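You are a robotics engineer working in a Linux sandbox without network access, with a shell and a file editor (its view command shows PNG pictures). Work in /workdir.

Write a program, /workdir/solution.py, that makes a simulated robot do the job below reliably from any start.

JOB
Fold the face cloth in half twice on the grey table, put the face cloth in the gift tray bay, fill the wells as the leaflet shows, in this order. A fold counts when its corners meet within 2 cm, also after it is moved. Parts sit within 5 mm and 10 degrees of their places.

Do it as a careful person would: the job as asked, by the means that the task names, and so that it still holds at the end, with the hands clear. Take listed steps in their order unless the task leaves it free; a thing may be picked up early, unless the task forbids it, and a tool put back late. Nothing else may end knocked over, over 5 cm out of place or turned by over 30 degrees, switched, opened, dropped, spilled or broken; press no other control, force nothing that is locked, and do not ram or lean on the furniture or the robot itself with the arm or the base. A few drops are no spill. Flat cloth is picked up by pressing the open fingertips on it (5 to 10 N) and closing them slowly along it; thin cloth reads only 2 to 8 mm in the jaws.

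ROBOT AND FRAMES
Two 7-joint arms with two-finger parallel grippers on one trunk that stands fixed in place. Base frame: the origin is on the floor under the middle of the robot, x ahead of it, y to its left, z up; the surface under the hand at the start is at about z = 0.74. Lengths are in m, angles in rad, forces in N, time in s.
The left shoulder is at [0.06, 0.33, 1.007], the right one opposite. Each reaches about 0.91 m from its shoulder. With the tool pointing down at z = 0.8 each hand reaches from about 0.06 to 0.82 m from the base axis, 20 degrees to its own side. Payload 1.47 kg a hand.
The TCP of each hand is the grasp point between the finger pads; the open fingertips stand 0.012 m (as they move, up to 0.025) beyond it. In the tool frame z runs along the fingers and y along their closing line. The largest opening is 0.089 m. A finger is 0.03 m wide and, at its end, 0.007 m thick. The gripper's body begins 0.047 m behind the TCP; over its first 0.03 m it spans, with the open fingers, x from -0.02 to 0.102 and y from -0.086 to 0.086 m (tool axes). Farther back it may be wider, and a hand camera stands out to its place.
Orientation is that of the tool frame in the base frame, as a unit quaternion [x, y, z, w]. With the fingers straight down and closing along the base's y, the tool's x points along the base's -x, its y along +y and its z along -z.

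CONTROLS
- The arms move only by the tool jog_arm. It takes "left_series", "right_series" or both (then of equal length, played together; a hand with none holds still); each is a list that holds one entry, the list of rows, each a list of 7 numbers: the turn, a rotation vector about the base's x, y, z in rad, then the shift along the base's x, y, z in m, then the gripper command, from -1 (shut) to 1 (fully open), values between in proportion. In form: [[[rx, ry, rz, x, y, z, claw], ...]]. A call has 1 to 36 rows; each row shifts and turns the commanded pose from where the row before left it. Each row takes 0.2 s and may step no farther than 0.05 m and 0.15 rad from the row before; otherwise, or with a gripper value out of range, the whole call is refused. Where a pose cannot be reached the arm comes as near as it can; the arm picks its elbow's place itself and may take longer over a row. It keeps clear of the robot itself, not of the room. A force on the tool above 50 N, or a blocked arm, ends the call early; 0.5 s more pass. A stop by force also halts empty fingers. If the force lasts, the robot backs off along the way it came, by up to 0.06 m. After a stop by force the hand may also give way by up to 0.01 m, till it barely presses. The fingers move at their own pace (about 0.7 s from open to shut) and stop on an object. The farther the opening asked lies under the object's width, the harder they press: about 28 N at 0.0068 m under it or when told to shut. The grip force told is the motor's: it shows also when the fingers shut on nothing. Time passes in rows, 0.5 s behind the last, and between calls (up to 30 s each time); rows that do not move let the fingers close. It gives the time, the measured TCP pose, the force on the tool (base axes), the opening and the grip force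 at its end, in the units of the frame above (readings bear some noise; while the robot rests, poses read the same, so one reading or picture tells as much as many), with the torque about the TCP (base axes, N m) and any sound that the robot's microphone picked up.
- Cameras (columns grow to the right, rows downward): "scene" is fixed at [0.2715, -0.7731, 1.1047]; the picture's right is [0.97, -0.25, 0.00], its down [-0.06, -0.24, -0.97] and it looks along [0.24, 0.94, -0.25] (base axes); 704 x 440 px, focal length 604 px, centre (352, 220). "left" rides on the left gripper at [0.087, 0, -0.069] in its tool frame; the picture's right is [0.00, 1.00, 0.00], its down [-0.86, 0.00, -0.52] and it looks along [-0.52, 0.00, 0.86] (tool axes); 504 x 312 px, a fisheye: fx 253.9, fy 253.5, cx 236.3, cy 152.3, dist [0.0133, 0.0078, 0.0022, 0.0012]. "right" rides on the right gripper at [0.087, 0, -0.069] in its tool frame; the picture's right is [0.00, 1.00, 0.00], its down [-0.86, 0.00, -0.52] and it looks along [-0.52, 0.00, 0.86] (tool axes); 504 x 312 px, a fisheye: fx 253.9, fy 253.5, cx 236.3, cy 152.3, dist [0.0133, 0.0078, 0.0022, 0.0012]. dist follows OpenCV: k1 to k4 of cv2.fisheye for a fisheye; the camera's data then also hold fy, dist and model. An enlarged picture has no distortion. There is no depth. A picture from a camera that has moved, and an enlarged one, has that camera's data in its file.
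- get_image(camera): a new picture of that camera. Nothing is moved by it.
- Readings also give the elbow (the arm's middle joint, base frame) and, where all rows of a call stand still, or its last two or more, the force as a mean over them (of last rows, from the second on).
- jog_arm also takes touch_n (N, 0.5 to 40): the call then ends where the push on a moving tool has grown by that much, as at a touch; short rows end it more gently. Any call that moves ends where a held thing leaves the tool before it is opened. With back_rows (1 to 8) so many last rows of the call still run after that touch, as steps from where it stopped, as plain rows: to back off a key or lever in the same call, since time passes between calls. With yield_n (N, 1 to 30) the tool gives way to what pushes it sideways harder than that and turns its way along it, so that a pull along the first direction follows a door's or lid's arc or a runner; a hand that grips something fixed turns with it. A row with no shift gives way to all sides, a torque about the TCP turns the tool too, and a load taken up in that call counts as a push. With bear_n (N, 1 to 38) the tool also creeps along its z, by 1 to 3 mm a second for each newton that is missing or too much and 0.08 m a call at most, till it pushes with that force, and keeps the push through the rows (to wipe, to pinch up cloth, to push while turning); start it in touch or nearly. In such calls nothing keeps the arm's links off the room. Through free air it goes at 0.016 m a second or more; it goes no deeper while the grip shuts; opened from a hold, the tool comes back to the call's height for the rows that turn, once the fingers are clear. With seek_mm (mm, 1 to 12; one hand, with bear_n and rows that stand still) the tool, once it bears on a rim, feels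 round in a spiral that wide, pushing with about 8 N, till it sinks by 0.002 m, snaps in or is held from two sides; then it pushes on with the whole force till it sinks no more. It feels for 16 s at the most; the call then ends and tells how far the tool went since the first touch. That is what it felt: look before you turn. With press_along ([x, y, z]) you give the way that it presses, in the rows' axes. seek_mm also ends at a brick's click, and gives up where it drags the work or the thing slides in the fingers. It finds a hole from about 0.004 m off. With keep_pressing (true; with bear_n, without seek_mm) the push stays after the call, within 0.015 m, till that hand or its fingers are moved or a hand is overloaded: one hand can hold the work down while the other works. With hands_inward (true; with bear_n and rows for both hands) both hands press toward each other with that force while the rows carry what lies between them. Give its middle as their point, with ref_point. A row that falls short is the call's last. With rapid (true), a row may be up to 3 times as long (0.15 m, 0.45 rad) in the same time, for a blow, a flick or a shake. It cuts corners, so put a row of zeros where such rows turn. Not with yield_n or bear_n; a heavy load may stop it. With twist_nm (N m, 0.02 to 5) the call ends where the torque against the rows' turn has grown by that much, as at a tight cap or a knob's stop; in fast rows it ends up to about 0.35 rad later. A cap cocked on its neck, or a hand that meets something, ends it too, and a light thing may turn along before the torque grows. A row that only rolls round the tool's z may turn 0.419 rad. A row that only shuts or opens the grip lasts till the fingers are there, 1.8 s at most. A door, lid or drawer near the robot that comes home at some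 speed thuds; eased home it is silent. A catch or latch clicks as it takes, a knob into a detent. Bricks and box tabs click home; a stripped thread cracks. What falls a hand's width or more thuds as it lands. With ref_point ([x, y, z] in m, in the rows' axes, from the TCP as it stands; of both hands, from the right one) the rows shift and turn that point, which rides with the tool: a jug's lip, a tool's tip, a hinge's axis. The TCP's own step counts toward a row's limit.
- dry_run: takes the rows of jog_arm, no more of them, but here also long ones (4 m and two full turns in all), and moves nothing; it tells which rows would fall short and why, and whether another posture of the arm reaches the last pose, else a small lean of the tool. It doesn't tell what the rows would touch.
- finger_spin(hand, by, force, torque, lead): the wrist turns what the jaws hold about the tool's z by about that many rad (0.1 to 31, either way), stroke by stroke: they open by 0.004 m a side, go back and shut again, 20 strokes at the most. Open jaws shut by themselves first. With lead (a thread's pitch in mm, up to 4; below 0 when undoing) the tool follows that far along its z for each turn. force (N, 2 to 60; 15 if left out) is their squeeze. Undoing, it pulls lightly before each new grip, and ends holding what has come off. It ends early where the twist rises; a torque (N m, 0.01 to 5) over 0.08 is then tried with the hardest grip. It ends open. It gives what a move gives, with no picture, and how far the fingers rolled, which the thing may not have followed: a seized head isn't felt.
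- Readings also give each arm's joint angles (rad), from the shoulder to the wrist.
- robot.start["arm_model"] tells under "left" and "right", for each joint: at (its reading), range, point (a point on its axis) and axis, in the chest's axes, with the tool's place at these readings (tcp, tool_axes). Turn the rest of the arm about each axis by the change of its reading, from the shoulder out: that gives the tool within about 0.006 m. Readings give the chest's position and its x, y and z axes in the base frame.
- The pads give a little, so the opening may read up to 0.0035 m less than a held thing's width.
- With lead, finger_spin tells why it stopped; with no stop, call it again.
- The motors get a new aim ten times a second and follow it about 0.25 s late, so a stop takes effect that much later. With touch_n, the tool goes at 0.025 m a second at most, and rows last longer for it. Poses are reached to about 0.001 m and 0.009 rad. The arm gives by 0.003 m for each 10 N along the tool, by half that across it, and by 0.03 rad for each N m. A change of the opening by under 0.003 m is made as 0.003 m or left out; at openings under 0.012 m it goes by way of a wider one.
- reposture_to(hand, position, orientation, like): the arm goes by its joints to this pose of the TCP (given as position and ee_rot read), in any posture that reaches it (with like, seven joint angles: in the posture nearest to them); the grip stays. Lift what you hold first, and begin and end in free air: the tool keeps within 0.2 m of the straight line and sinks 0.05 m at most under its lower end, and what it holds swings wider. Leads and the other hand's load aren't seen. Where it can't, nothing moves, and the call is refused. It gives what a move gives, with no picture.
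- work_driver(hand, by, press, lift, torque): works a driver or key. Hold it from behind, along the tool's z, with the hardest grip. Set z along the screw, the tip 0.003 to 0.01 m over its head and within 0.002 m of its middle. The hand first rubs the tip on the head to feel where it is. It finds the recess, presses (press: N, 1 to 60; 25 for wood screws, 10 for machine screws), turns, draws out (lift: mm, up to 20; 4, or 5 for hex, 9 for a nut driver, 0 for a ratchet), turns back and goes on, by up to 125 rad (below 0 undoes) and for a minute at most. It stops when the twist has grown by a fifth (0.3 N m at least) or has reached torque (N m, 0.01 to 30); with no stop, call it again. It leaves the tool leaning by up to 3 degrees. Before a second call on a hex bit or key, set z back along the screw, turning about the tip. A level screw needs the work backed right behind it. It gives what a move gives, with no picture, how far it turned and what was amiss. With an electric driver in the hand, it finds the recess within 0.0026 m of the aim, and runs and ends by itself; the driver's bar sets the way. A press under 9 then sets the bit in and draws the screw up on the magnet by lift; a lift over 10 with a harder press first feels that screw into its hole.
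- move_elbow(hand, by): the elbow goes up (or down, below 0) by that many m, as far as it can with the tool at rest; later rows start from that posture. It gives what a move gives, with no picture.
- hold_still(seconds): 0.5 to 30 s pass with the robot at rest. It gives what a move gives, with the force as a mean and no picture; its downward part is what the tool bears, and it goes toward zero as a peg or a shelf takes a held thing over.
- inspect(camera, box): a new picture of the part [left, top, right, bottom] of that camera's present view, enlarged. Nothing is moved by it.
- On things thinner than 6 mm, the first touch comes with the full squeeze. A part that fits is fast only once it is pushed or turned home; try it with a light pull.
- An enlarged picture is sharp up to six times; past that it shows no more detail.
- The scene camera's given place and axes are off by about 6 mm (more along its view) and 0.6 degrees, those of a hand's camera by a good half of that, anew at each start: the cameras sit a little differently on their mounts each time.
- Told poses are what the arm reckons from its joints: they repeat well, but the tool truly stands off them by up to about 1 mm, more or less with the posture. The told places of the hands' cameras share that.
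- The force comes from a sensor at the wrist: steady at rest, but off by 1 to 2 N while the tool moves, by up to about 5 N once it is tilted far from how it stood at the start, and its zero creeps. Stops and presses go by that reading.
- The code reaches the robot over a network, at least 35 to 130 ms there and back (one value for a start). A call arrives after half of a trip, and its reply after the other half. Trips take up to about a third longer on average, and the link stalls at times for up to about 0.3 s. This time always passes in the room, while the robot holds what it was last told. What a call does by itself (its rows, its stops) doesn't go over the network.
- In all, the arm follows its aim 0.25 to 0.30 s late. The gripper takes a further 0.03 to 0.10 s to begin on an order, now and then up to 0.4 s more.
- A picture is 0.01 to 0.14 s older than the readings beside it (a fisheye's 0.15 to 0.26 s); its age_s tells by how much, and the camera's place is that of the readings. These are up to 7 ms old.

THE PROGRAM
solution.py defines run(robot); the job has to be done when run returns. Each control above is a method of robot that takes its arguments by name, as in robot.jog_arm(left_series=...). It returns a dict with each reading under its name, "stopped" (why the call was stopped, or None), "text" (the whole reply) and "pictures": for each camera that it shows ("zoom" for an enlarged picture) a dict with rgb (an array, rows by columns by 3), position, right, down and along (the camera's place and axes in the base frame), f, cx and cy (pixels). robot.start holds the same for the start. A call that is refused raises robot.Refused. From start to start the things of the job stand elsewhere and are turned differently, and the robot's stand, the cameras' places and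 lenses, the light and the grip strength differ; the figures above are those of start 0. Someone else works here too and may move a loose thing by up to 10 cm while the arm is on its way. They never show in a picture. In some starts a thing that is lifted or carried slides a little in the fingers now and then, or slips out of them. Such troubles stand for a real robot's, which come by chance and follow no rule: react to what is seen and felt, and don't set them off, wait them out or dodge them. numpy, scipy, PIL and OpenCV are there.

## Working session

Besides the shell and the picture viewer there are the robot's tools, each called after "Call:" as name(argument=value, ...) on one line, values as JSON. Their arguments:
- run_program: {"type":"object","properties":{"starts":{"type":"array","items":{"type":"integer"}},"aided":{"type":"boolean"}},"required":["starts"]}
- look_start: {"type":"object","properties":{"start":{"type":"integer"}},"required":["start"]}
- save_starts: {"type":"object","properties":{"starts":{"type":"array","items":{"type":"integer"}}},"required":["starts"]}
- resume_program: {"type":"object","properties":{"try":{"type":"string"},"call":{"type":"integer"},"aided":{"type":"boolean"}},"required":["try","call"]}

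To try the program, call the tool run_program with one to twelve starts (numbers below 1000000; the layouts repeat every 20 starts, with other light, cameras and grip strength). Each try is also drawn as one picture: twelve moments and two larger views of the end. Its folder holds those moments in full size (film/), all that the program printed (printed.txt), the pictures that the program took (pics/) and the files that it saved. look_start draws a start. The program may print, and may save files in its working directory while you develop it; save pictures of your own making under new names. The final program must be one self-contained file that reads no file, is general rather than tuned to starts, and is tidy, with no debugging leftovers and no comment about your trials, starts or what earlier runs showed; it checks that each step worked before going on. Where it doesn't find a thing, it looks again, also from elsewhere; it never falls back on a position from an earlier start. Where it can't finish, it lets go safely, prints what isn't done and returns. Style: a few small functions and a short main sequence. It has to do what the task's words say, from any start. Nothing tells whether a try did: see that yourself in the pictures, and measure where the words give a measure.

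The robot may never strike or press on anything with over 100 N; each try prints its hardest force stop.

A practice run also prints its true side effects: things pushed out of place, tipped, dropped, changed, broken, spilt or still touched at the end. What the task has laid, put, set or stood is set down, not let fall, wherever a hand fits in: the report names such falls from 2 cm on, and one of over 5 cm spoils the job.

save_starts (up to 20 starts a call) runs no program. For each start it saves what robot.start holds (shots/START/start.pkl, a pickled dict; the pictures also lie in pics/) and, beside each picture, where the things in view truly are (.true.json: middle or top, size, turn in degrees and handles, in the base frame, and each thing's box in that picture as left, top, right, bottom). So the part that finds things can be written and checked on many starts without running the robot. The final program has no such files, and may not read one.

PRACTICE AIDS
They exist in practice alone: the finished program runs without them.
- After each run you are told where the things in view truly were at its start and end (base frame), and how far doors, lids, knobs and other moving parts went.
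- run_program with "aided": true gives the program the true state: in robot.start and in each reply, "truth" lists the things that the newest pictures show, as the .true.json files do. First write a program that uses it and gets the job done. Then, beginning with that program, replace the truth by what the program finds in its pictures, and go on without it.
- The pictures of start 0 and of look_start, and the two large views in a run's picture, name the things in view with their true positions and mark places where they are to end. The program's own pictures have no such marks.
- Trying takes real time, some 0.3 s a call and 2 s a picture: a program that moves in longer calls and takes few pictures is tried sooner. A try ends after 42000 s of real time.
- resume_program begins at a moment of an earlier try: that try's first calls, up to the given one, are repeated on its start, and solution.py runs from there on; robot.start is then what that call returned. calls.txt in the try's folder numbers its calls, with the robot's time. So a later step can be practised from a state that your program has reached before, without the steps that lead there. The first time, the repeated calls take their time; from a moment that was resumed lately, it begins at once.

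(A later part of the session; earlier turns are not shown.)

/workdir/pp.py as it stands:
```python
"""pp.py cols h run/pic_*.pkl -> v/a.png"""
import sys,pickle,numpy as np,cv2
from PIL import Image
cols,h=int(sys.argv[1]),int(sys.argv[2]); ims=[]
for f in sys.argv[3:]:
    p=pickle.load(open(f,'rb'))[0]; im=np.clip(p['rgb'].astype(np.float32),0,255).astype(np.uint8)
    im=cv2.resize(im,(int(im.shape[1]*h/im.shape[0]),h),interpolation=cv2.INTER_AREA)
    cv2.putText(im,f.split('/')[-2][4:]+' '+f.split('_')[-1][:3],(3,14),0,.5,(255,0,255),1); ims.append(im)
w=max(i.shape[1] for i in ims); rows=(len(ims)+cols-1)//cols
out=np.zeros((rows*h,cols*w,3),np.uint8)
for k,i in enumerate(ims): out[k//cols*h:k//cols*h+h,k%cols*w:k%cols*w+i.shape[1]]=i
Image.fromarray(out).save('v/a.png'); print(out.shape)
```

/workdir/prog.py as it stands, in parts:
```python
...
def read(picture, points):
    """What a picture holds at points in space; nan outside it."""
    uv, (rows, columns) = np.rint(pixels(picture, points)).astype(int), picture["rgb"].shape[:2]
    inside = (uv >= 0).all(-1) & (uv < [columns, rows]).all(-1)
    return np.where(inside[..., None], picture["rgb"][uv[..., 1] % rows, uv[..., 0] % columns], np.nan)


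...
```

```bash
cd /workdir; for s in 120 122 124 131 133 135 137 138 168 114 134 154; do echo == $s; grep -E "cloth folds|lower|hang|first_fold|lay_flat|second_fold|smooth|take_open|^END|^cloth|PRINT|Trace" runs/029_start$s/log.txt | grep -v "folds 0 rag 1 L2[12]" | cut -c1-170 ; done
```

```text
== 120
81 t=125.2 hang  -> 0.2383
   lower 85 [ 1. 29.] 0.6 -231,263,3 -211,-12,3 -346,-21,92 -332,218,95 open 0.57 top 106
   lower 87 [21. 17.] 0.8 -231,263,3 -211,-12,3 -346,-21,92 -332,218,95 open 0.57 top 106
89 t=137.6 first_fold  -> True
93 t=143 cloth folds 1 rag 0 L288 W141 a94 | -227,264,3 -213,-13,3 -205,1,4 -231,270,14 open 0.52 top 21
99 t=156.1 second_fold  -> None
102 t=159 cloth folds 2 rag 0 L151 W143 a93 | at -227,259: 2,-9,3 -3,3,23 3,8,19 -1,-2,11 SPREAD 17/23 open 0.27 top 36
110 t=172 cloth folds 2 rag 0 L151 W142 a-181 | at -387,335: 10,2,3 -4,-4,22 -9,3,18 2,-1,10 SPREAD 19/24 open 0.27 top 33
117 t=185.8 take_open_side  -> True
123 t=201 cloth folds 2 rag 0 L156 W146 a90 | at -20,-165: 2,-13,7 -4,4,24 2,10,19 1,-2,14 SPREAD 23/25 open 0.27 top 38
END t=514 red 2/0/0/y1 ora 2/0/0/y0 yel 1/0/0/y1 gre 2/0/0/y2 blu 1/0/0/y-2 pur 2/0/0/y-1 via 0/0/0 via 1/0/0 bal 1/0/0 bal 0/0/0 bal 0/0/0
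cloth at -20,-165: 2,-12,7 -4,4,24 2,10,19 1,-2,14 SPREAD 22/25 open 0.26 top 38
== 122
71 t=114.3 hang  -> 0.2380
   lower 75 [ 5. 24.] 0.4 -223,260,4 -207,-15,3 -345,-22,92 -333,219,101 open 0.57 top 105
   lower 77 [23. 13.] 0.9 -223,260,4 -207,-15,3 -345,-22,92 -333,219,101 open 0.57 top 105
79 t=127.9 first_fold  -> True
83 t=134 cloth folds 1 rag 0 L283 W138 a95 | -223,260,3 -208,-17,3 -200,-3,5 -226,267,14 open 0.51 top 20
89 t=148.0 second_fold  -> None
92 t=151 cloth folds 2 rag 0 L146 W141 a93 | at -222,251: 3,-8,3 -3,2,24 3,6,21 -1,0,13 SPREAD 14/24 open 0.27 top 37
100 t=164 cloth folds 2 rag 0 L147 W140 a-181 | at -395,385: 9,2,2 -2,-4,22 -6,2,18 0,-1,11 SPREAD 15/23 open 0.27 top 33
107 t=179.2 take_open_side  -> True
113 t=196 cloth folds 2 rag 0 L152 W143 a89 | at -18,-162: 0,-7,7 -1,-3,28 1,7,23 -1,3,16 SPREAD 14/21 open 0.26 top 37
END t=457 red 1/0/0/y2 ora 0/0/0/y-9 yel 2/0/0/y3 gre 2/0/0/y-1 blu 2/0/0/y-8 pur 1/0/0/y0 via 0/0/0 via 1/0/0 bal 0/0/0 bal 1/0/0 bal 0/0/0
cloth at -18,-162: 0,-7,7 -1,-3,28 1,7,23 -1,3,16 SPREAD 14/21 open 0.26 top 37
== 124
77 t=120.9 hang  -> 0.2357
   lower 81 [ 9. 23.] 0.5 -223,256,4 -210,-18,3 -348,-22,91 -335,217,106 open 0.58 top 105
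   lower 83 [20.  9.] 0.9 -223,256,4 -210,-18,3 -348,-22,91 -335,217,106 open 0.58 top 105
85 t=135.8 first_fold  -> True
89 t=143 cloth folds 1 rag 0 L282 W138 a93 | -219,256,4 -209,-21,3 -204,-12,8 -222,260,17 open 0.51 top 20
95 t=156.2 second_fold  -> None
98 t=159 cloth folds 2 rag 0 L148 W143 a91 | at -216,249: 0,-9,4 1,1,23 2,11,17 -1,-4,10 SPREAD 20/23 open 0.28 top 34
106 t=173 cloth folds 2 rag 0 L148 W142 a-180 | at -392,443: 9,0,3 -1,1,23 -11,1,17 4,-2,10 SPREAD 20/24 open 0.28 top 33
113 t=186.5 take_open_side  -> True
119 t=204 cloth folds 2 rag 0 L150 W147 a90 | at -23,-160: -7,-1,7 6,-7,28 4,7,22 -2,0,15 SPREAD 14/25 open 0.27 top 38
END t=469 red 0/0/0/y2 ora 2/0/0/y-5 yel 1/0/0/y-3 gre 0/0/0/y0 blu 0/0/0/y1 pur 0/0/0/y0 via 1/0/0 via 2/0/0 bal 1/0/0 bal 2/0/0 bal 1/0/0
cloth at -22,-160: -7,-1,7 6,-7,28 4,7,22 -2,0,15 SPREAD 14/25 open 0.27 top 38
== 131
71 t=110.7 hang  -> 0.2374
   lower 75 [-2. 29.] 0.4 -230,266,4 -209,-9,3 -345,-22,91 -324,223,87 open 0.57 top 105
   lower 77 [21. 20.] 0.8 -230,266,4 -209,-9,3 -345,-22,91 -324,223,87 open 0.57 top 105
79 t=124.0 first_fold  -> True
83 t=131 cloth folds 1 rag 0 L282 W137 a94 | -225,267,4 -213,-11,3 -205,4,4 -233,273,9 open 0.52 top 21
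89 t=144.0 second_fold  -> None
92 t=147 cloth folds 2 rag 0 L147 W141 a93 | at -226,258: 3,-7,4 -1,-1,23 4,6,19 -4,0,10 SPREAD 13/20 open 0.27 top 38
100 t=161 cloth folds 2 rag 0 L148 W139 a-180 | at -395,434: 7,3,2 0,-1,21 -7,4,16 -1,-4,8 SPREAD 14/20 open 0.27 top 34
107 t=173.6 take_open_side  -> True
113 t=189 cloth folds 2 rag 0 L150 W143 a90 | at -21,-158: 0,-3,8 0,-6,27 3,5,22 -4,4,14 SPREAD 11/19 open 0.27 top 39
END t=448 red 0/0/0/y2 ora 2/0/0/y0 yel 2/0/0/y1 gre 2/0/0/y0 blu 2/0/0/y-1 pur 1/0/0/y0 via 1/0/0 via 0/0/0 bal 1/0/0 bal 1/0/0 bal 1/0/0
cloth at -21,-158: 0,-3,8 1,-6,27 3,6,22 -4,5,14 SPREAD 12/19 open 0.27 top 39
== 133
71 t=105.4 hang  -> 0.2297
   lower 75 [-1. 26.] 0.5 -229,255,4 -214,-21,3 -347,-25,92 -330,209,94 open 0.55 top 107
   lower 77 [15.  7.] 0.8 -229,255,4 -214,-21,3 -347,-25,92 -330,209,94 open 0.55 top 107
79 t=118.9 first_fold  -> True
83 t=125 cloth folds 1 rag 0 L281 W139 a92 | -227,254,4 -221,-23,3 -214,-14,7 -231,258,12 open 0.51 top 19
89 t=137.7 second_fold  -> None
92 t=140 cloth folds 2 rag 0 L147 W140 a91 | at -225,245: 3,-4,4 -2,-3,24 1,7,20 -1,0,13 SPREAD 11/20 open 0.27 top 36
100 t=153 cloth folds 2 rag 0 L146 W139 a-180 | at -394,384: 5,3,1 4,-3,22 -7,1,17 0,-1,10 SPREAD 12/21 open 0.26 top 33
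107 t=167.2 take_open_side  -> True
113 t=182 cloth folds 2 rag 0 L149 W144 a92 | at -18,-160: 2,-2,7 -2,-8,27 0,6,23 2,2,17 SPREAD 14/21 open 0.26 top 35
END t=439 red 1/0/0/y2 ora 1/0/0/y0 yel 1/0/0/y-1 gre 1/0/0/y8 blu 0/0/0/y1 pur 1/0/0/y0 via 0/0/0 via 1/0/0 bal 1/0/0 bal 1/0/0 bal 1/0/0
cloth at -17,-160: 1,-2,7 -2,-7,27 -1,6,23 1,2,17 SPREAD 13/20 open 0.27 top 35
== 135
47 t=68 cloth folds 0 rag 1 L230 W173 a101 | -291,193,3 -329,102,3 -248,-38,3 -170,203,6 open 0.42 top 54
61 t=88.7 hang  -> 0.2324
   lower 65 [ 7. 23.] 0.4 -225,251,4 -213,-24,3 -349,-26,92 -333,211,102 open 0.56 top 105
   lower 67 [19.  5.] 0.9 -225,251,4 -213,-24,3 -349,-26,92 -333,211,102 open 0.56 top 105
69 t=101.7 first_fold  -> True
73 t=108 cloth folds 1 rag 0 L283 W140 a91 | -223,251,4 -219,-26,3 -213,-19,7 -225,253,16 open 0.51 top 20
79 t=121.5 second_fold  -> None
82 t=124 cloth folds 2 rag 0 L149 W142 a91 | at -221,242: 2,-7,3 -3,1,23 1,11,18 1,-4,12 SPREAD 18/23 open 0.26 top 33
90 t=137 cloth folds 2 rag 0 L149 W142 a-181 | at -388,384: 8,2,3 -1,-2,22 -11,1,17 4,1,11 SPREAD 19/23 open 0.26 top 33
97 t=151.3 take_open_side  -> True
103 t=166 cloth folds 2 rag 0 L152 W146 a88 | at -17,-168: -1,-7,7 -2,0,26 1,10,21 1,-2,15 SPREAD 17/22 open 0.26 top 39
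END t=417 red 2/0/0/y2 ora 1/0/0/y2 yel 1/0/0/y3 gre 2/0/0/y-4 blu 1/0/0/y2 pur 1/0/0/y1 via 1/0/0 via 1/0/0 bal 2/0/0 bal 1/0/0 bal 1/0/0
cloth at -16,-168: -1,-7,7 -2,0,26 1,10,21 1,-2,15 SPREAD 17/22 open 0.26 top 39
== 137
57 t=87 cloth folds 0 rag 1 L230 W171 a105 | -290,193,10 -326,97,3 -232,-32,3 -175,208,6 open 0.42 top 54
71 t=108.8 hang  -> 0.2418
   lower 75 [ 2. 26.] 0.5 -227,265,4 -208,-9,3 -345,-22,91 -331,221,101 open 0.57 top 104
   lower 77 [23. 19.] 0.9 -227,265,4 -208,-9,3 -345,-22,91 -331,221,101 open 0.57 top 104
79 t=121.3 first_fold  -> True
83 t=127 cloth folds 1 rag 0 L286 W139 a95 | -224,265,4 -210,-12,3 -202,2,4 -230,270,16 open 0.52 top 20
89 t=140.2 second_fold  -> None
92 t=143 cloth folds 2 rag 0 L148 W143 a92 | at -223,257: 2,-8,4 -2,2,23 4,8,19 -3,-2,11 SPREAD 16/22 open 0.27 top 35
100 t=156 cloth folds 2 rag 0 L148 W141 a-180 | at -390,383: 9,1,3 -2,-2,22 -8,3,18 2,-3,10 SPREAD 17/22 open 0.26 top 33
107 t=169.6 take_open_side  -> True
113 t=185 cloth folds 2 rag 0 L150 W147 a91 | at -25,-158: -9,1,7 6,-7,26 7,5,21 -3,2,14 SPREAD 17/25 open 0.27 top 37
END t=489 red 1/0/0/y1 ora 1/0/0/y-2 yel 0/0/0/y0 gre 2/0/0/y0 blu 2/0/0/y-2 pur 1/0/0/y1 via 1/0/0 via 1/0/0 bal 1/0/0 bal 1/0/0 bal 0/0/0
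cloth at -25,-158: -9,1,7 6,-7,26 7,5,21 -3,2,14 SPREAD 17/25 open 0.27 top 37
== 138
57 t=86 cloth folds 0 rag 1 L230 W172 a105 | -290,192,6 -325,99,3 -234,-34,3 -175,205,6 open 0.41 top 53
71 t=109.4 hang  -> 0.2384
   lower 75 [ 1. 29.] 0.5 -230,264,3 -212,-11,3 -346,-23,92 -326,221,86 open 0.56 top 107
   lower 77 [20. 17.] 0.9 -230,264,3 -212,-11,3 -346,-23,92 -326,221,86 open 0.56 top 107
79 t=122.0 first_fold  -> True
83 t=128 cloth folds 1 rag 0 L288 W140 a95 | -226,263,3 -209,-11,3 -197,1,3 -229,267,9 open 0.52 top 21
89 t=141.0 second_fold  -> None
92 t=144 cloth folds 2 rag 0 L152 W146 a93 | at -226,256: 0,-10,3 -6,4,21 6,11,17 -2,-5,8 SPREAD 21/25 open 0.28 top 36
100 t=157 cloth folds 2 rag 0 L152 W146 a-182 | at -386,333: 10,0,3 -6,-5,20 -11,8,16 5,-2,8 SPREAD 22/25 open 0.27 top 33
107 t=171.1 take_open_side  -> True
113 t=186 cloth folds 2 rag 0 L150 W148 a87 | at -22,-182: 16,-49,7 -4,10,18 7,15,10 -20,25,7 SPREAD 82/82 open 0.26 top 40
END t=447 red 1/0/0/y-1 ora 1/0/0/y3 yel 1/0/0/y0 gre 1/0/0/y-3 blu 1/0/0/y0 pur 0/0/0/y3 via 1/0/0 via 1/0/0 bal 1/0/0 bal 0/0/0 bal 1/0/0
cloth at -22,-182: 17,-49,7 -3,10,18 7,15,10 -20,25,7 SPREAD 82/82 open 0.26 top 40
== 168
71 t=105.0 hang  -> 0.2359
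   lower 75 [-1. 29.] 0.4 -230,263,4 -212,-12,3 -345,-21,92 -322,220,87 open 0.57 top 106
   lower 77 [17. 16.] 0.9 -230,263,4 -212,-12,3 -345,-21,92 -322,220,87 open 0.57 top 106
79 t=118.1 first_fold  -> True
83 t=125 cloth folds 1 rag 0 L282 W138 a93 | -223,264,4 -214,-10,3 -210,0,8 -231,268,9 open 0.51 top 21
89 t=137.6 second_fold  -> None
92 t=140 cloth folds 2 rag 0 L147 W143 a91 | at -224,256: 1,-5,4 1,-2,24 3,6,19 -6,-1,9 SPREAD 11/20 open 0.27 top 34
100 t=153 cloth folds 2 rag 0 L147 W141 a-180 | at -394,433: 5,1,2 1,1,21 -7,4,16 0,-5,6 SPREAD 12/19 open 0.28 top 33
107 t=166.9 take_open_side  -> True
116 t=189 cloth folds 2 rag 0 L147 W147 a92 | at -24,-156: -4,2,7 4,-10,26 4,2,22 -3,6,14 SPREAD 17/23 open 0.26 top 36
END t=686 red 2/0/0/y-4 ora 1/0/0/y-5 yel 1/0/0/y-7 gre 2/0/0/y2 blu 1/0/0/y-3 pur 1/0/0/y0 via 0/0/0 via 1/0/0 bal 2/0/0 bal 0/0/0 bal 2/0/0
cloth at -23,-156: -4,3,7 4,-10,26 3,2,22 -3,6,14 SPREAD 17/24 open 0.26 top 36
== 114
33 t=44 cloth folds 0 rag 1 L171 W154 a61 | -131,94,3 -205,33,3 -170,-68,3 -51,40,7 open 0.25 top 80
65 t=90 cloth folds 0 rag 1 L186 W188 a85 | -316,202,4 -352,104,3 -227,17,3 -190,217,6 open 0.40 top 59
242 t=324 cloth folds 0 rag 1 L185 W187 a85 | -316,202,4 -352,104,3 -227,17,3 -190,217,6 open 0.40 top 59
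256 t=348.7 hang  -> 0.2373
   lower 260 [ 7. 15.] 0.8 -219,252,3 -211,-23,3 -342,-21,91 -331,216,97 open 0.59 top 107
   lower 262 [19.  5.] 0.8 -219,252,3 -211,-23,3 -342,-21,91 -331,216,97 open 0.59 top 107
264 t=361.7 first_fold  -> True
268 t=367 cloth folds 1 rag 0 L277 W137 a91 | -219,251,3 -210,-23,3 -213,-19,9 -225,253,9 open 0.52 top 18
274 t=380.0 second_fold  -> None
277 t=383 cloth folds 2 rag 0 L147 W142 a91 | at -222,239: 1,-6,3 6,-1,22 -1,12,14 -5,-4,8 SPREAD 18/21 open 0.28 top 34
285 t=396 cloth folds 2 rag 0 L148 W139 a-180 | at -392,437: 7,1,3 2,5,21 -12,-1,13 4,-5,7 SPREAD 19/21 open 0.27 top 32
292 t=408.2 take_open_side  -> True
298 t=424 cloth folds 2 rag 0 L154 W146 a89 | at -19,-164: 0,-5,7 6,-4,26 -2,13,17 -5,-2,11 SPREAD 18/20 open 0.27 top 37
END t=742 red 1/0/0/y2 ora 0/0/0/y-5 yel 0/0/0/y2 gre 0/0/0/y3 blu 0/0/0/y-2 pur 0/0/0/y-2 via 1/0/0 via 1/0/0 bal 0/0/0 bal 1/0/0 bal 1/0/0
cloth at -19,-164: 0,-5,7 6,-4,26 -2,13,17 -5,-2,11 SPREAD 18/20 open 0.27 top 37
== 134
33 t=45 cloth folds 0 rag 1 L175 W155 a62 | -131,94,3 -205,33,3 -170,-68,3 -51,40,7 open 0.25 top 80
65 t=91 cloth folds 0 rag 1 L187 W188 a84 | -312,201,4 -361,107,4 -232,14,3 -186,208,6 open 0.39 top 59
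278 t=365 cloth folds 0 rag 1 L185 W191 a81 | -312,201,4 -361,107,4 -232,14,3 -186,208,6 open 0.39 top 59
292 t=388.8 hang  -> 0.2441
   lower 296 [ 6. 10.] 0.7 -221,254,3 -214,-20,3 -343,-20,91 -330,222,93 open 0.58 top 103
   lower 298 [16.  8.] 0.8 -221,254,3 -214,-20,3 -343,-20,91 -330,222,93 open 0.58 top 103
300 t=401.0 first_fold  -> True
304 t=406 cloth folds 1 rag 0 L282 W139 a90 | -219,254,4 -215,-21,3 -218,-14,9 -230,257,8 open 0.51 top 18
310 t=418.9 second_fold  -> None
313 t=422 cloth folds 2 rag 0 L149 W144 a90 | at -222,247: 3,-6,3 5,0,22 0,9,15 -6,-3,7 SPREAD 15/20 open 0.27 top 39
321 t=434 cloth folds 2 rag 0 L148 W142 a-180 | at -392,436: 6,3,3 0,6,22 -9,-1,13 3,-7,6 SPREAD 15/20 open 0.28 top 35
328 t=447.5 take_open_side  -> True
334 t=463 cloth folds 2 rag 0 L152 W146 a91 | at -22,-161: 3,-7,7 6,-3,27 -1,10,18 -6,-1,11 SPREAD 17/20 open 0.27 top 39
END t=708 red 1/0/0/y-2 ora 0/0/0/y10 yel 1/0/0/y1 gre 1/0/0/y-3 blu 1/0/0/y-3 pur 0/0/0/y-2 via 1/0/0 via 1/0/0 bal 1/0/0 bal 1/0/0 bal 1/0/0
cloth at -22,-161: 3,-7,7 6,-3,27 -1,10,18 -6,-1,11 SPREAD 17/20 open 0.27 top 39
== 154
33 t=44 cloth folds 0 rag 1 L173 W154 a62 | -131,94,3 -205,33,3 -170,-68,3 -51,40,7 open 0.25 top 80
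65 t=93 cloth folds 0 rag 1 L196 W171 a90 | -311,202,6 -354,100,3 -213,19,3 -187,206,7 open 0.35 top 61
382 t=532 cloth folds 0 rag 1 L196 W172 a90 | -311,202,6 -354,100,3 -213,19,3 -187,206,7 open 0.35 top 61
396 t=553.6 hang  -> 0.2056
398 t=560.1 lay_flat  -> None
402 t=565 cloth folds 0 rag 0 L274 W273 a96 | -130,235,3 -100,-38,3 -375,-67,6 -401,203,-9 open 1.00 top 9
416 t=590.7 hang  -> 0.2346
   lower 420 [19.  0.] 1.1 -329,211,93 -337,-12,90 -221,-44,3 -212,232,3 open 0.61 top 100
   lower 422 [  8. -17.] 0.9 -329,211,93 -337,-12,90 -221,-44,3 -212,232,3 open 0.61 top 100
424 t=603.6 first_fold  -> True
428 t=609 cloth folds 1 rag 0 L277 W138 a88 | -219,236,10 -239,-32,9 -225,-44,3 -215,232,3 open 0.52 top 23
434 t=621.6 second_fold  -> None
437 t=624 cloth folds 2 rag 0 L146 W143 a89 | at -216,223: -1,-1,8 -3,8,21 2,-1,23 3,-5,3 SPREAD 14/23 open 0.28 top 36
445 t=637 cloth folds 2 rag 0 L147 W142 a180 | at -394,437: 1,-1,5 -10,-4,17 1,2,20 6,3,-2 SPREAD 17/25 open 0.27 top 32
452 t=650.0 take_open_side  -> True
458 t=666 cloth folds 2 rag 0 L149 W145 a95 | at -10,-156: -1,3,12 -6,6,24 3,-6,26 4,-2,7 SPREAD 15/21 open 0.27 top 39
END t=953 red 0/0/0/y0 ora 1/0/0/y7 yel 0/0/0/y2 gre 1/0/0/y-2 blu 1/0/0/y-2 pur 1/0/0/y-4 via 1/0/0 via 39/0/0 bal 133/-8/90 bal 104/-8/90 bal 82/-8/90
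cloth at -10,-156: -1,3,12 -6,6,24 3,-6,26 4,-2,7 SPREAD 15/21 open 0.27 top 39
```

```bash
cd /workdir && cat > t42.py <<'E'
import glob,re,numpy as np,sys
for d in sorted(sum([glob.glob('runs/%s_start*'%r) for r in sys.argv[1:]],[])):
    try: L=open(d+'/log.txt').read().split('\n'); T={int(l.split()[0]):l for l in open(d+'/texts.txt') if l[0].isdigit()}
    except: continue
    rows=[]
    for l in L:
        m=re.search(r'at (-?\d+),(-?\d+): (.*) SPREAD (\d+)',l)
        if m: rows.append(((int(m[1]),int(m[2])),np.array([[int(v) for v in q.split(',')] for q in m[3].split()]),int(m[4])))
    pre=[r for r in rows if r[0][1]>200 and r[0][0]>-260 and r[1][:,2].max()<40]; br=[r for r in rows if r[0][0]<-375 and r[1][:,2].max()<40]; end=[r for r in rows if r[0][1]<-100 and r[1][:,2].max()<40]
    ns=[int(l.split()[0]) for l in L if 'take_open_side' in l]
    if not(br and end and ns): continue
    n=ns[-1]; w=[float(re.search(r'left_width: ([\d.]+)',T[k])[1])*1000 for k in(n,n+1)]
    f=re.search(r'left_ft_force: (\[.*?\])',T[n])[1]
    o=np.argsort(br[-1][1][:,2]); e=end[-1][1][o]; b=br[-1][1][o]; p=pre[-1][1][o] if pre else b*0
    print(d[5:].replace('_start','/'),'pre',p[:,1]-p[0,1],'brink x',b[:,0]+br[-1][0][0],'z',b[:,2],'w %.1f %.1f'%tuple(w),f,'end',e[:,1]-e[0,1],e[:,0]-e[0,0],'sp',end[-1][2])
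E
python t42.py 021 022 023 026 029
```

```text
022/81 pre [ 0  7 16  9] brink x [-379 -388 -396 -389] z [ 3 12 19 23] w 10.4 7.6 [-0.4, 0.8, 11.5] end [ 0 10 15  8] [ 0 -1 -1 -7] sp 15
022/83 pre [ 0  5  6 -4] brink x [-396 -402 -404 -393] z [-1  6 14 21] w 11.5 10.4 [0.5, -2.1, 13.8] end [ 0  6  6 -9] [ 0 -5 -2  0] sp 15
022/84 pre [ 0  4 11  1] brink x [-385 -390 -397 -387] z [ 3 10 18 23] w 10.7 9.7 [1.7, 0.4, 11.5] end [ 0  4 11 -2] [ 0  2  9 11] sp 14
022/85 pre [0 8 9 2] brink x [-385 -394 -395 -388] z [ 4 10 18 23] w 10.0 9.5 [2.9, -0.3, 11.4] end [ 0  8  4 -7] [ 0 -4  4  3] sp 16
022/86 pre [ 0  5 14  7] brink x [-384 -390 -400 -392] z [ 3 10 17 23] w 9.9 9.3 [5.0, 1.8, 10.6] end [ 0  5  4 -8] [ 0 -4  1  5] sp 15
022/88 pre [ 0 10 12  7] brink x [-386 -398 -400 -395] z [ 2 10 17 22] w 10.1 9.7 [3.0, -1.8, 10.5] end [ 0  7  8 -2] [0 3 6 2] sp 10
022/90 pre [ 0  2  9 -2] brink x [-394 -398 -405 -393] z [ 0 11 18 24] w 10.9 9.5 [4.2, -0.6, 8.7] end [ 0  4  8 -8] [ 0 -5 -6 -2] sp 16
022/91 pre [ 0  5  4 -5] brink x [-400 -407 -407 -398] z [-7 -2  9 17] w 10.9 9.6 [2.9, -0.5, 10.8] end [ 0  9  7 -6] [ 0 -5  2  0] sp 15
022/99 pre [  0  -1   4 -12] brink x [-399 -399 -404 -389] z [ 0  6  9 23] w 10.8 9.9 [2.3, 0.8, 12.8] end [  0   3   5 -12] [ 0  0 -7  2] sp 19
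023/106 pre [ 0  3  8 -1] brink x [-391 -396 -400 -391] z [ 0  7 16 22] w 10.9 9.9 [1.1, -0.7, 9.3] end [ 0  8  9 -4] [ 0 -8  0  1] sp 15
023/109 pre [ 0  5  8 -1] brink x [-394 -399 -403 -393] z [ 1  8 16 21] w 12.0 10.8 [1.5, 1.6, 10.8] end [ 0  6  8 -6] [ 0 -3  0 -2] sp 14
026/161 pre [ 0  7 14  8] brink x [-387 -395 -402 -395] z [ 3 10 18 22] w 10.1 9.1 [3.0, -0.6, 12.4] end [ 0  9 14  5] [ 0 -1  4  0] sp 14
026/163 pre [ 0  6 13  7] brink x [-382 -391 -397 -391] z [ 3  9 18 23] w 10.0 9.2 [3.8, 0.4, 13.0] end [ 0  7 11  0] [ 0 -6  1  0] sp 11
026/165 pre [ 0  6 13  5] brink x [-388 -393 -401 -393] z [ 2  7 16 21] w 9.7 9.2 [2.3, 0.7, 9.0] end [ 0  8 15  5] [ 0 -1  1  0] sp 15
026/166 pre [ 0  3  9 -1] brink x [-385 -390 -396 -386] z [ 3 11 19 23] w 10.8 10.0 [1.1, -1.1, 13.2] end [ 0  3  4 -9] [ 0 -2  1  1] sp 13
026/167 pre [0 5 7 1] brink x [-391 -398 -400 -394] z [ 0 10 18 23] w 10.5 9.5 [1.9, 0.2, 12.9] end [  0   6  -2 -13] [ 0 -1  5  4] sp 19
026/168 pre [ 0  6 11  4] brink x [-389 -396 -402 -395] z [ 1  8 16 21] w 9.9 9.3 [1.3, -0.8, 11.0] end [ 0  9 13  1] [0 0 3 0] sp 13
026/169 pre [ 0  6 15  5] brink x [-383 -390 -400 -390] z [ 3 12 20 24] w 10.4 9.4 [3.0, -0.8, 13.7] end [ 0  6 16  5] [ 0  4  5 -2] sp 16
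026/170 pre [ 0  6 11  2] brink x [-394 -401 -407 -398] z [ 0  5 12 19] w 11.6 10.5 [0.9, -0.3, 10.2] end [ 0  7 10 -3] [ 0  0  3 -2] sp 13
026/172 pre [ 0  4 11  5] brink x [-387 -392 -400 -393] z [ 3 11 19 22] w 9.9 9.2 [0.6, 0.5, 13.4] end [ 0  9 13  2] [ 0 -1  2 -1] sp 13
026/176 pre [ 0  5 15  8] brink x [-384 -390 -400 -393] z [ 3 11 18 23] w 9.9 9.1 [3.9, -0.6, 14.4] end [ 0  8 15  4] [ 0 -1  0 -1] sp 15
026/194 pre [ 0  0 18  5] brink x [-386 -386 -404 -391] z [ 2  8 12 22] w 9.9 9.3 [2.9, 1.3, 13.9] end [ 0  0 19 -1] [ 0  3 -9  7] sp 25
029/114 pre [ 0  2 18  5] brink x [-385 -388 -404 -390] z [ 3  7 13 21] w 10.6 9.6 [4.0, -1.7, 16.5] end [ 0  3 18  1] [ 0 -5 -2  6] sp 18
029/120 pre [ 0  7 17 12] brink x [-377 -385 -396 -391] z [ 3 10 18 22] w 9.2 7.5 [1.3, 0.1, 9.3] end [ 0 10 22 16] [ 0 -1  0 -6] sp 22
029/122 pre [ 0  8 14 10] brink x [-386 -395 -401 -397] z [ 2 11 18 22] w 10.1 9.2 [2.8, -0.2, 13.7] end [ 0 10 14  4] [ 0 -1  1 -1] sp 14
029/124 pre [ 0  5 20 10] brink x [-383 -388 -403 -393] z [ 3 10 17 23] w 9.9 9.1 [3.1, -0.6, 12.5] end [ 0  1  8 -6] [ 0  5 11 13] sp 14
029/131 pre [ 0  7 13  6] brink x [-388 -396 -402 -395] z [ 2  8 16 21] w 10.9 9.6 [6.3, -3.8, 10.9] end [ 0  8  9 -3] [ 0 -4  3  1] sp 12
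029/133 pre [ 0  4 11  1] brink x [-389 -394 -401 -390] z [ 1 10 17 22] w 10.8 9.6 [-1.5, -3.2, 9.0] end [ 0  4  8 -5] [ 0  0 -2 -3] sp 13
029/134 pre [ 0  3 15  6] brink x [-386 -389 -401 -392] z [ 3  6 13 22] w 10.9 9.6 [3.3, -1.3, 12.6] end [ 0  6 17  4] [ 0 -9 -4  3] sp 17
029/135 pre [ 0  3 18  8] brink x [-380 -384 -399 -389] z [ 3 11 17 22] w 10.5 9.2 [3.0, -0.5, 11.6] end [ 0  5 17  7] [ 0  2  2 -1] sp 17
029/137 pre [ 0  6 16 10] brink x [-381 -388 -398 -392] z [ 3 10 18 22] w 10.4 9.3 [2.4, -0.7, 13.7] end [ 0  1  4 -8] [ 0  6 16 15] sp 17
029/138 pre [ 0  5 21 14] brink x [-376 -381 -397 -392] z [ 3  8 16 20] w 8.3 7.2 [-1.5, -1.1, 9.1] end [ 0 74 64 59] [  0 -37 -10 -20] sp 82
029/154 pre [ 0  4 13  4] brink x [-388 -393 -404 -393] z [-2  5 17 20] w 10.9 9.5 [3.2, -1.1, 11.1] end [ 0  5  8 -4] [  0  -5 -10  -1] sp 15
029/168 pre [ 0  4 11  3] brink x [-389 -394 -401 -393] z [ 2  6 16 21] w 9.9 9.6 [0.2, -1.6, 11.6] end [  0   3  -1 -13] [0 1 7 8] sp 17
```

```bash
cd /workdir && grep -v "cloth folds\|lower" runs/029_start154/log.txt | cut -c1-190 | head -150
```

```text
REPOSTURE 44 right
62 t=90.3 drag  -> [0.402 0.272]
87-96 t=128 sight_stray 0.68 balm at [534 209  12] tilt 88 head 156 | true tilt 90 yaw 66 err [-1  1  3]
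96-99 t=131 settled balm at [534 209   9] tilt 90 head 156 | true tilt 90 yaw 66 err [-1  1  0]
106-109 t=150 set_down purple True [ 0.3698 -0.1498]
116-119 t=167 set_down vial True [0.3778 0.0622]
126-129 t=183 set_down balm True [0.4778 0.0702]
136-139 t=197 set_down green True [ 0.4818 -0.2098]
139-148 t=207 sight_stray 0.67 balm at [535 208  11] tilt 92 head -24 | true tilt 90 yaw 66 err [0 0 2]
148-151 t=211 settled balm at [535 208   9] tilt 90 head 155 | true tilt 90 yaw 66 err [0 0 0]
155-156 t=220 grip [-0.0143  0.      0.0166] w17.9 [-24.  26.]
151-159 t=231 move_aside [ 0.4419 -0.2784] TURN
159-168 t=238 sight_stray 0.68 balm at [ 443 -278   12] tilt 85 head -89 | true tilt 90 yaw -180 err [0 1 3]
168-171 t=242 settled balm at [ 443 -278    9] tilt 90 head -89 | true tilt 90 yaw -180 err [0 1 0]
174-175 t=250 grip [-0.0106 -0.      0.0192] w17.6 [91. 60.]
171-178 t=257 tip_over facing 90
178-187 t=265 sight_stray 1.00 balm at [ 443 -278   32] tilt 0 head 0 | true tilt 0 yaw -152 err [0 1 0]
187-190 t=268 settled balm at [ 443 -278   32] tilt 0 head 0 | true tilt 0 yaw -152 err [0 1 0]
66-190 t=268 tidy_up filled 0 missing []
LOST 198 h68 after 1.9 of 14 rows at [-287 -137   42] w0.0 stopped in row 7 (right hand): the held thing left the tool; the comma
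   part vial [ 16  53 -63] tilt 90
197-201 t=283 set_down vial False 
222-225 t=313 settled red at [452   4  12] tilt 0 head 0 | true tilt 0 yaw -143 err [-1  0  0]
225-234 t=320 sight_stray 0.62 vial at [438  77  13] tilt 88 head -38 | true tilt 90 yaw 52 err [0 0 0]
234-237 t=324 settled vial at [438  77  12] tilt 90 head -38 | true tilt 90 yaw 52 err [ 0  0 -1]
241-242 t=333 grip [0.0007 0.     0.0138] w24.4 [-38.  -0.]
237-245 t=343 move_aside [ 0.4428 -0.279 ] TURN
245-254 t=350 sight_stray 0.56 vial at [ 501 -272   17] tilt 82 head 49 | true tilt 90 yaw -35 err [1 0 4]
254-257 t=354 settled vial at [ 501 -272   12] tilt 90 head 49 | true tilt 90 yaw -35 err [ 1  0 -1]
261-262 t=363 grip None w0.0 [50.  0.]
257-263 t=365 move_aside [ 0.5007 -0.2722] TURN
   !! 267 right hand out of reach, approached as far as the arm can: row 2 (row 2: the arm would meet the robot's body; short by 0.022 m and 0.087 rad)
REPOSTURE 267 right
REPOSTURE 273 right
263-278 t=387 sight_stray 0.57 vial at [ 508 -276   19] tilt 81 head 44 | true tilt 90 yaw -39 err [2 0 7]
278-281 t=391 settled vial at [ 508 -276   12] tilt 90 head 44 | true tilt 90 yaw -39 err [2 0 0]
285-286 t=401 grip None w0.0 [45.  0.]
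281-287 t=403 move_aside [ 0.508  -0.2757] TURN
287-296 t=413 sight_stray 0.57 vial at [ 507 -272   16] tilt 96 head 41 | true tilt 90 yaw -45 err [1 2 3]
296-299 t=417 settled vial at [ 507 -272   12] tilt 90 head 41 | true tilt 90 yaw -45 err [ 1  2 -1]
303-304 t=425 grip None w0.0 [42.  0.]
299-305 t=428 move_aside [ 0.5075 -0.2716] TURN
305-314 t=435 sight_stray 0.60 vial at [ 511 -275   17] tilt 82 head 37 | true tilt 90 yaw -47 err [2 0 5]
314-317 t=440 settled vial at [ 511 -275   12] tilt 90 head 37 | true tilt 90 yaw -47 err [2 0 0]
321-322 t=449 grip None w0.0 [37.  0.]
317-323 t=451 move_aside [ 0.5115 -0.2753] TURN
323-332 t=459 sight_stray 0.58 vial at [ 515 -278   18] tilt 82 head 31 | true tilt 90 yaw -52 err [ 2 -1  6]
332-332 t=459 settled None
336-337 t=468 grip None w0.0 [31.  0.]
332-338 t=470 move_aside [ 0.5153 -0.2776] TURN
338-347 t=478 sight_stray 0.57 vial at [ 516 -280   18] tilt 86 head 25 | true tilt 90 yaw -58 err [ 1 -1  6]
347-347 t=478 settled None
351-352 t=488 grip None w0.0 [26.  0.]
347-353 t=490 move_aside [ 0.5162 -0.2796] TURN
353-362 t=499 sight_stray 0.57 vial at [ 519 -280   13] tilt 89 head 25 | true tilt 90 yaw -63 err [1 1 1]
362-362 t=499 settled None
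366-367 t=510 grip None w0.0 [26.  0.]
362-368 t=512 move_aside [ 0.5192 -0.2798] TURN
201-368 t=512 tidy_up filled 0 missing ['vial']
375-378 t=528 set_down balm True [ 0.4458 -0.1263]
379 t=529.7 make_room  -> [0.4314 0.2847]
394 t=548.4 take_corners  -> True
396 t=553.6 hang  -> 0.2056
398 t=560.1 lay_flat  -> None
414 t=585.7 take_corners  -> True
416 t=590.7 hang  -> 0.2346
424 t=603.6 first_fold  -> True
434 t=621.6 second_fold  -> None
452 t=650.0 take_open_side  -> True
REPOSTURE 463 right
   476 red w37.5 [ 0.5 -0.6  0.3] tilt 0 insert True took 3.6 foot z -0.2
459-477 t=695 fill red True
   491 orange w37.5 [ 0.  -0.3  0.6] tilt 0 insert True took 3.6 foot z -0.1
477-492 t=716 fill orange True
   506 yellow w38.1 [ 0.6 -0.4 -0.3] tilt 0 insert True took 3.6 foot z 0.1
492-507 t=737 fill yellow True
   521 green w38.1 [ 0.9 -0.3  0.4] tilt 0 insert True took 3.5 foot z -0.6
507-522 t=756 fill green True
   536 blue w37.5 [-0.5 -0.2 -2.5] tilt 0 insert True took 3.5 foot z 1.9
522-537 t=777 fill blue True
   551 purple w38.1 [ 0.2 -0.1 -0. ] tilt 0 insert True took 3.2 foot z -0.2
537-552 t=798 fill purple True
   566 vial w17.9 [ 0.  -0.7  0.5] tilt 1 insert True took 3.6 foot z -0.1
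552-567 t=821 fill vial True
567-567 t=821 fill vial False
588-597 t=855 sight_stray 0.31 balm at [ 693 -346   30] tilt 86 head 179 | true tilt 90 yaw -168 err [ 158 -122   21]
597-606 t=867 sight_stray 0.00 None
606-615 t=877 sight_stray 0.39 balm at [ 649 -388   38] tilt 147 head -119 | true tilt 90 yaw -168 err [ 114 -164   29]
615-624 t=886 sight_stray 0.76 balm at [ 535 -222   12] tilt 91 head -77 | true tilt 90 yaw -168 err [0 2 3]
624-627 t=890 settled balm at [ 535 -222    9] tilt 90 head 102 | true tilt 90 yaw -168 err [0 2 0]
567-630 t=892 tidy_up filled 7 missing ['vial', 'balm']
630-630 t=892 fill vial False
REPOSTURE 655 right
   !! 656 right hand out of reach, approached as far as the arm can: row 2 (row 2: joint 1, 3 at its end (1 is at the shoulder); short by 0.032 m and 0.017 rad)
651-663 t=930 sight_stray 0.24 vial at [ 604 -350   30] tilt 127 head 57 | true tilt 90 yaw -63 err [ 84 -70  17]
663-672 t=941 sight_stray 0.00 None
   !! 679 right hand out of reach, approached as far as the arm can: row 1 (row 1: the arm can't take that pose from this posture; short by 0.076 m and 0.297 rad)
REPOSTURE 679 right
CAP
END t=953 red 0/0/0/y0 ora 1/0/0/y7 yel 0/0/0/y2 gre 1/0/0/y-2 blu 1/0/0/y-2 pur 1/0/0/y-4 via 1/0/0 via 39/0/0 bal 133/-8/90 bal 104/-8/90 bal 82/-8/90
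cloth at -10,-156: -1,3,12 -6,6,24 3,-6,26 4,-2,7 SPREAD 15/21 open 0.27 top 39
```

```bash
cd /workdir && awk '($1>=241 && $1<=245) || ($1>=258 && $1<=263) || ($1>=282 && $1<=287)|| ($1>=333 && $1<=338)' runs/029_start154/texts.txt | sed -E 's/left_position.*right_position/R/; s/real [0-9.]+//; s/right_//g' | cut -c1-250; python pp.py 5 300 runs/029_start154/pic_{248,251,254,257,281,290,293,296,299,317}.pkl 2>/dev/null
```

```text
241 jog_arm  {'series': 1} time: 332.1 | R: [0.4383, 0.0781, 0.7664] | ft_force: [0.1, 0.3, 0.0] | width: 0.0431 | gripper_force: 0.0
242 jog_arm  {'series': 2} time: 333.3 | R: [0.4383, 0.0782, 0.7663] | ft_force: [0.3, 0.3, 0.0] | mean force: [0.18, 0.28, 0.01] | width: 0.0244 | gripper_force: 27.6
243 jog_arm  {'series': 28} time: 339.6 | R: [0.443, -0.2794, 0.8485] | ft_force: [0.5, 0.3, -0.6] | width: 0.0244 | gripper_force: 27.8
244 jog_arm  {'series': 3, 'touch_n': 3} time: 341.4 | R: [0.4433, -0.2802, 0.8304] | ft_force: [0.7, 0.6, 1.0] | width: 0.0244 | gripper_force: 27.6 | stopped in row 1 (right hand): the force on the tool changed by as much as was asked; the commande
245 jog_arm  {'series': 3} time: 342.8 | R: [0.4427, -0.2797, 0.86] | ft_force: [0.5, -0.1, 0.4] | width: 0.0325 | gripper_force: 0.1
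258 jog_arm  {'series': 5, 'rapid': True} time: 356.0 | R: [0.4947, -0.2796, 0.8804] | ft_force: [0.2, 0.0, -0.1] | width: 0.0431 | gripper_force: 0.1
259 jog_arm  {'series': 2} time: 357.1 | R: [0.4941, -0.2799, 0.8391] | ft_force: [0.3, 0.2, -0.1] | width: 0.0431 | gripper_force: 0.0
260 jog_arm  {'series': 2, 'touch_n': 3} time: 360.4 | R: [0.495, -0.28, 0.7818] | ft_force: [0.5, 0.3, 0.1] | width: 0.0431 | gripper_force: 0.1 | stopped in row 2 (right hand): the force on the tool changed by as much as was asked; the commanded po
261 jog_arm  {'series': 1} time: 361.2 | R: [0.4948, -0.2801, 0.7837] | ft_force: [0.5, 0.2, 0.1] | width: 0.0431 | gripper_force: 0.1
262 jog_arm  {'series': 2} time: 362.9 | R: [0.497, -0.28, 0.7888] | ft_force: [0.7, 0.4, 9.6] | mean force: [0.26, 0.21, 6.86] | width: 0.0 | gripper_force: 21.7
263 jog_arm  {'series': 4} time: 364.9 | R: [0.4939, -0.2801, 0.855] | ft_force: [0.0, 0.3, -0.2] | width: 0.0319 | gripper_force: 0.0
282 jog_arm  {'series': 3, 'rapid': True} time: 393.3 | R: [0.4938, -0.2902, 0.8799] | ft_force: [0.5, 0.3, 0.0] | width: 0.0428 | gripper_force: 0.2
283 jog_arm  {'series': 2} time: 395.1 | R: [0.4932, -0.2888, 0.8398] | ft_force: [0.2, 0.4, -0.2] | width: 0.0428 | gripper_force: 0.0
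284 jog_arm  {'series': 2, 'touch_n': 3} time: 398.5 | R: [0.4944, -0.2891, 0.7819] | ft_force: [-0.4, 0.0, 3.1] | width: 0.0428 | gripper_force: 0.2 | stopped in row 2 (right hand): the force on the tool changed by as much as was asked; the commande
285 jog_arm  {'series': 1} time: 399.3 | R: [0.4935, -0.2898, 0.7836] | ft_force: [0.4, 0.5, 0.5] | width: 0.0428 | gripper_force: 0.0
286 jog_arm  {'series': 2} time: 400.7 | R: [0.4964, -0.2897, 0.789] | ft_force: [-0.5, -0.7, 9.2] | mean force: [-0.47, -0.21, 7.12] | width: 0.0 | gripper_force: 22.3
287 jog_arm  {'series': 4} time: 403.1 | R: [0.4941, -0.29, 0.8549] | ft_force: [0.4, 0.4, -0.3] | width: 0.0319 | gripper_force: 0.0
333 jog_arm  {'series': 3, 'rapid': True} time: 461.6 | R: [0.5065, -0.2837, 0.8804] | ft_force: [0.3, 0.1, -0.5] | width: 0.0428 | gripper_force: 0.1
334 jog_arm  {'series': 2} time: 462.6 | R: [0.5072, -0.2827, 0.8393] | ft_force: [0.2, 0.2, -0.1] | width: 0.0428 | gripper_force: 0.1
335 jog_arm  {'series': 2, 'touch_n': 3} time: 465.9 | R: [0.5068, -0.2816, 0.7798] | ft_force: [0.3, 0.3, 0.9] | width: 0.0428 | gripper_force: 0.1 | stopped in row 2 (right hand): the force on the tool changed by as much as was asked; the commanded
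336 jog_arm  {'series': 1} time: 466.8 | R: [0.5065, -0.2814, 0.782] | ft_force: [0.3, 0.4, -0.1] | width: 0.0428 | gripper_force: 0.0
337 jog_arm  {'series': 2} time: 468.2 | R: [0.5094, -0.2822, 0.7892] | ft_force: [-0.7, -0.2, 12.0] | mean force: [-0.57, 0.02, 7.28] | width: 0.0 | gripper_force: 22.4
338 jog_arm  {'series': 4} time: 470.5 | R: [0.5069, -0.2826, 0.8531] | ft_force: [0.2, 0.7, 0.3] | width: 0.0319 | gripper_force: 0.1
(600, 1500, 3)
```

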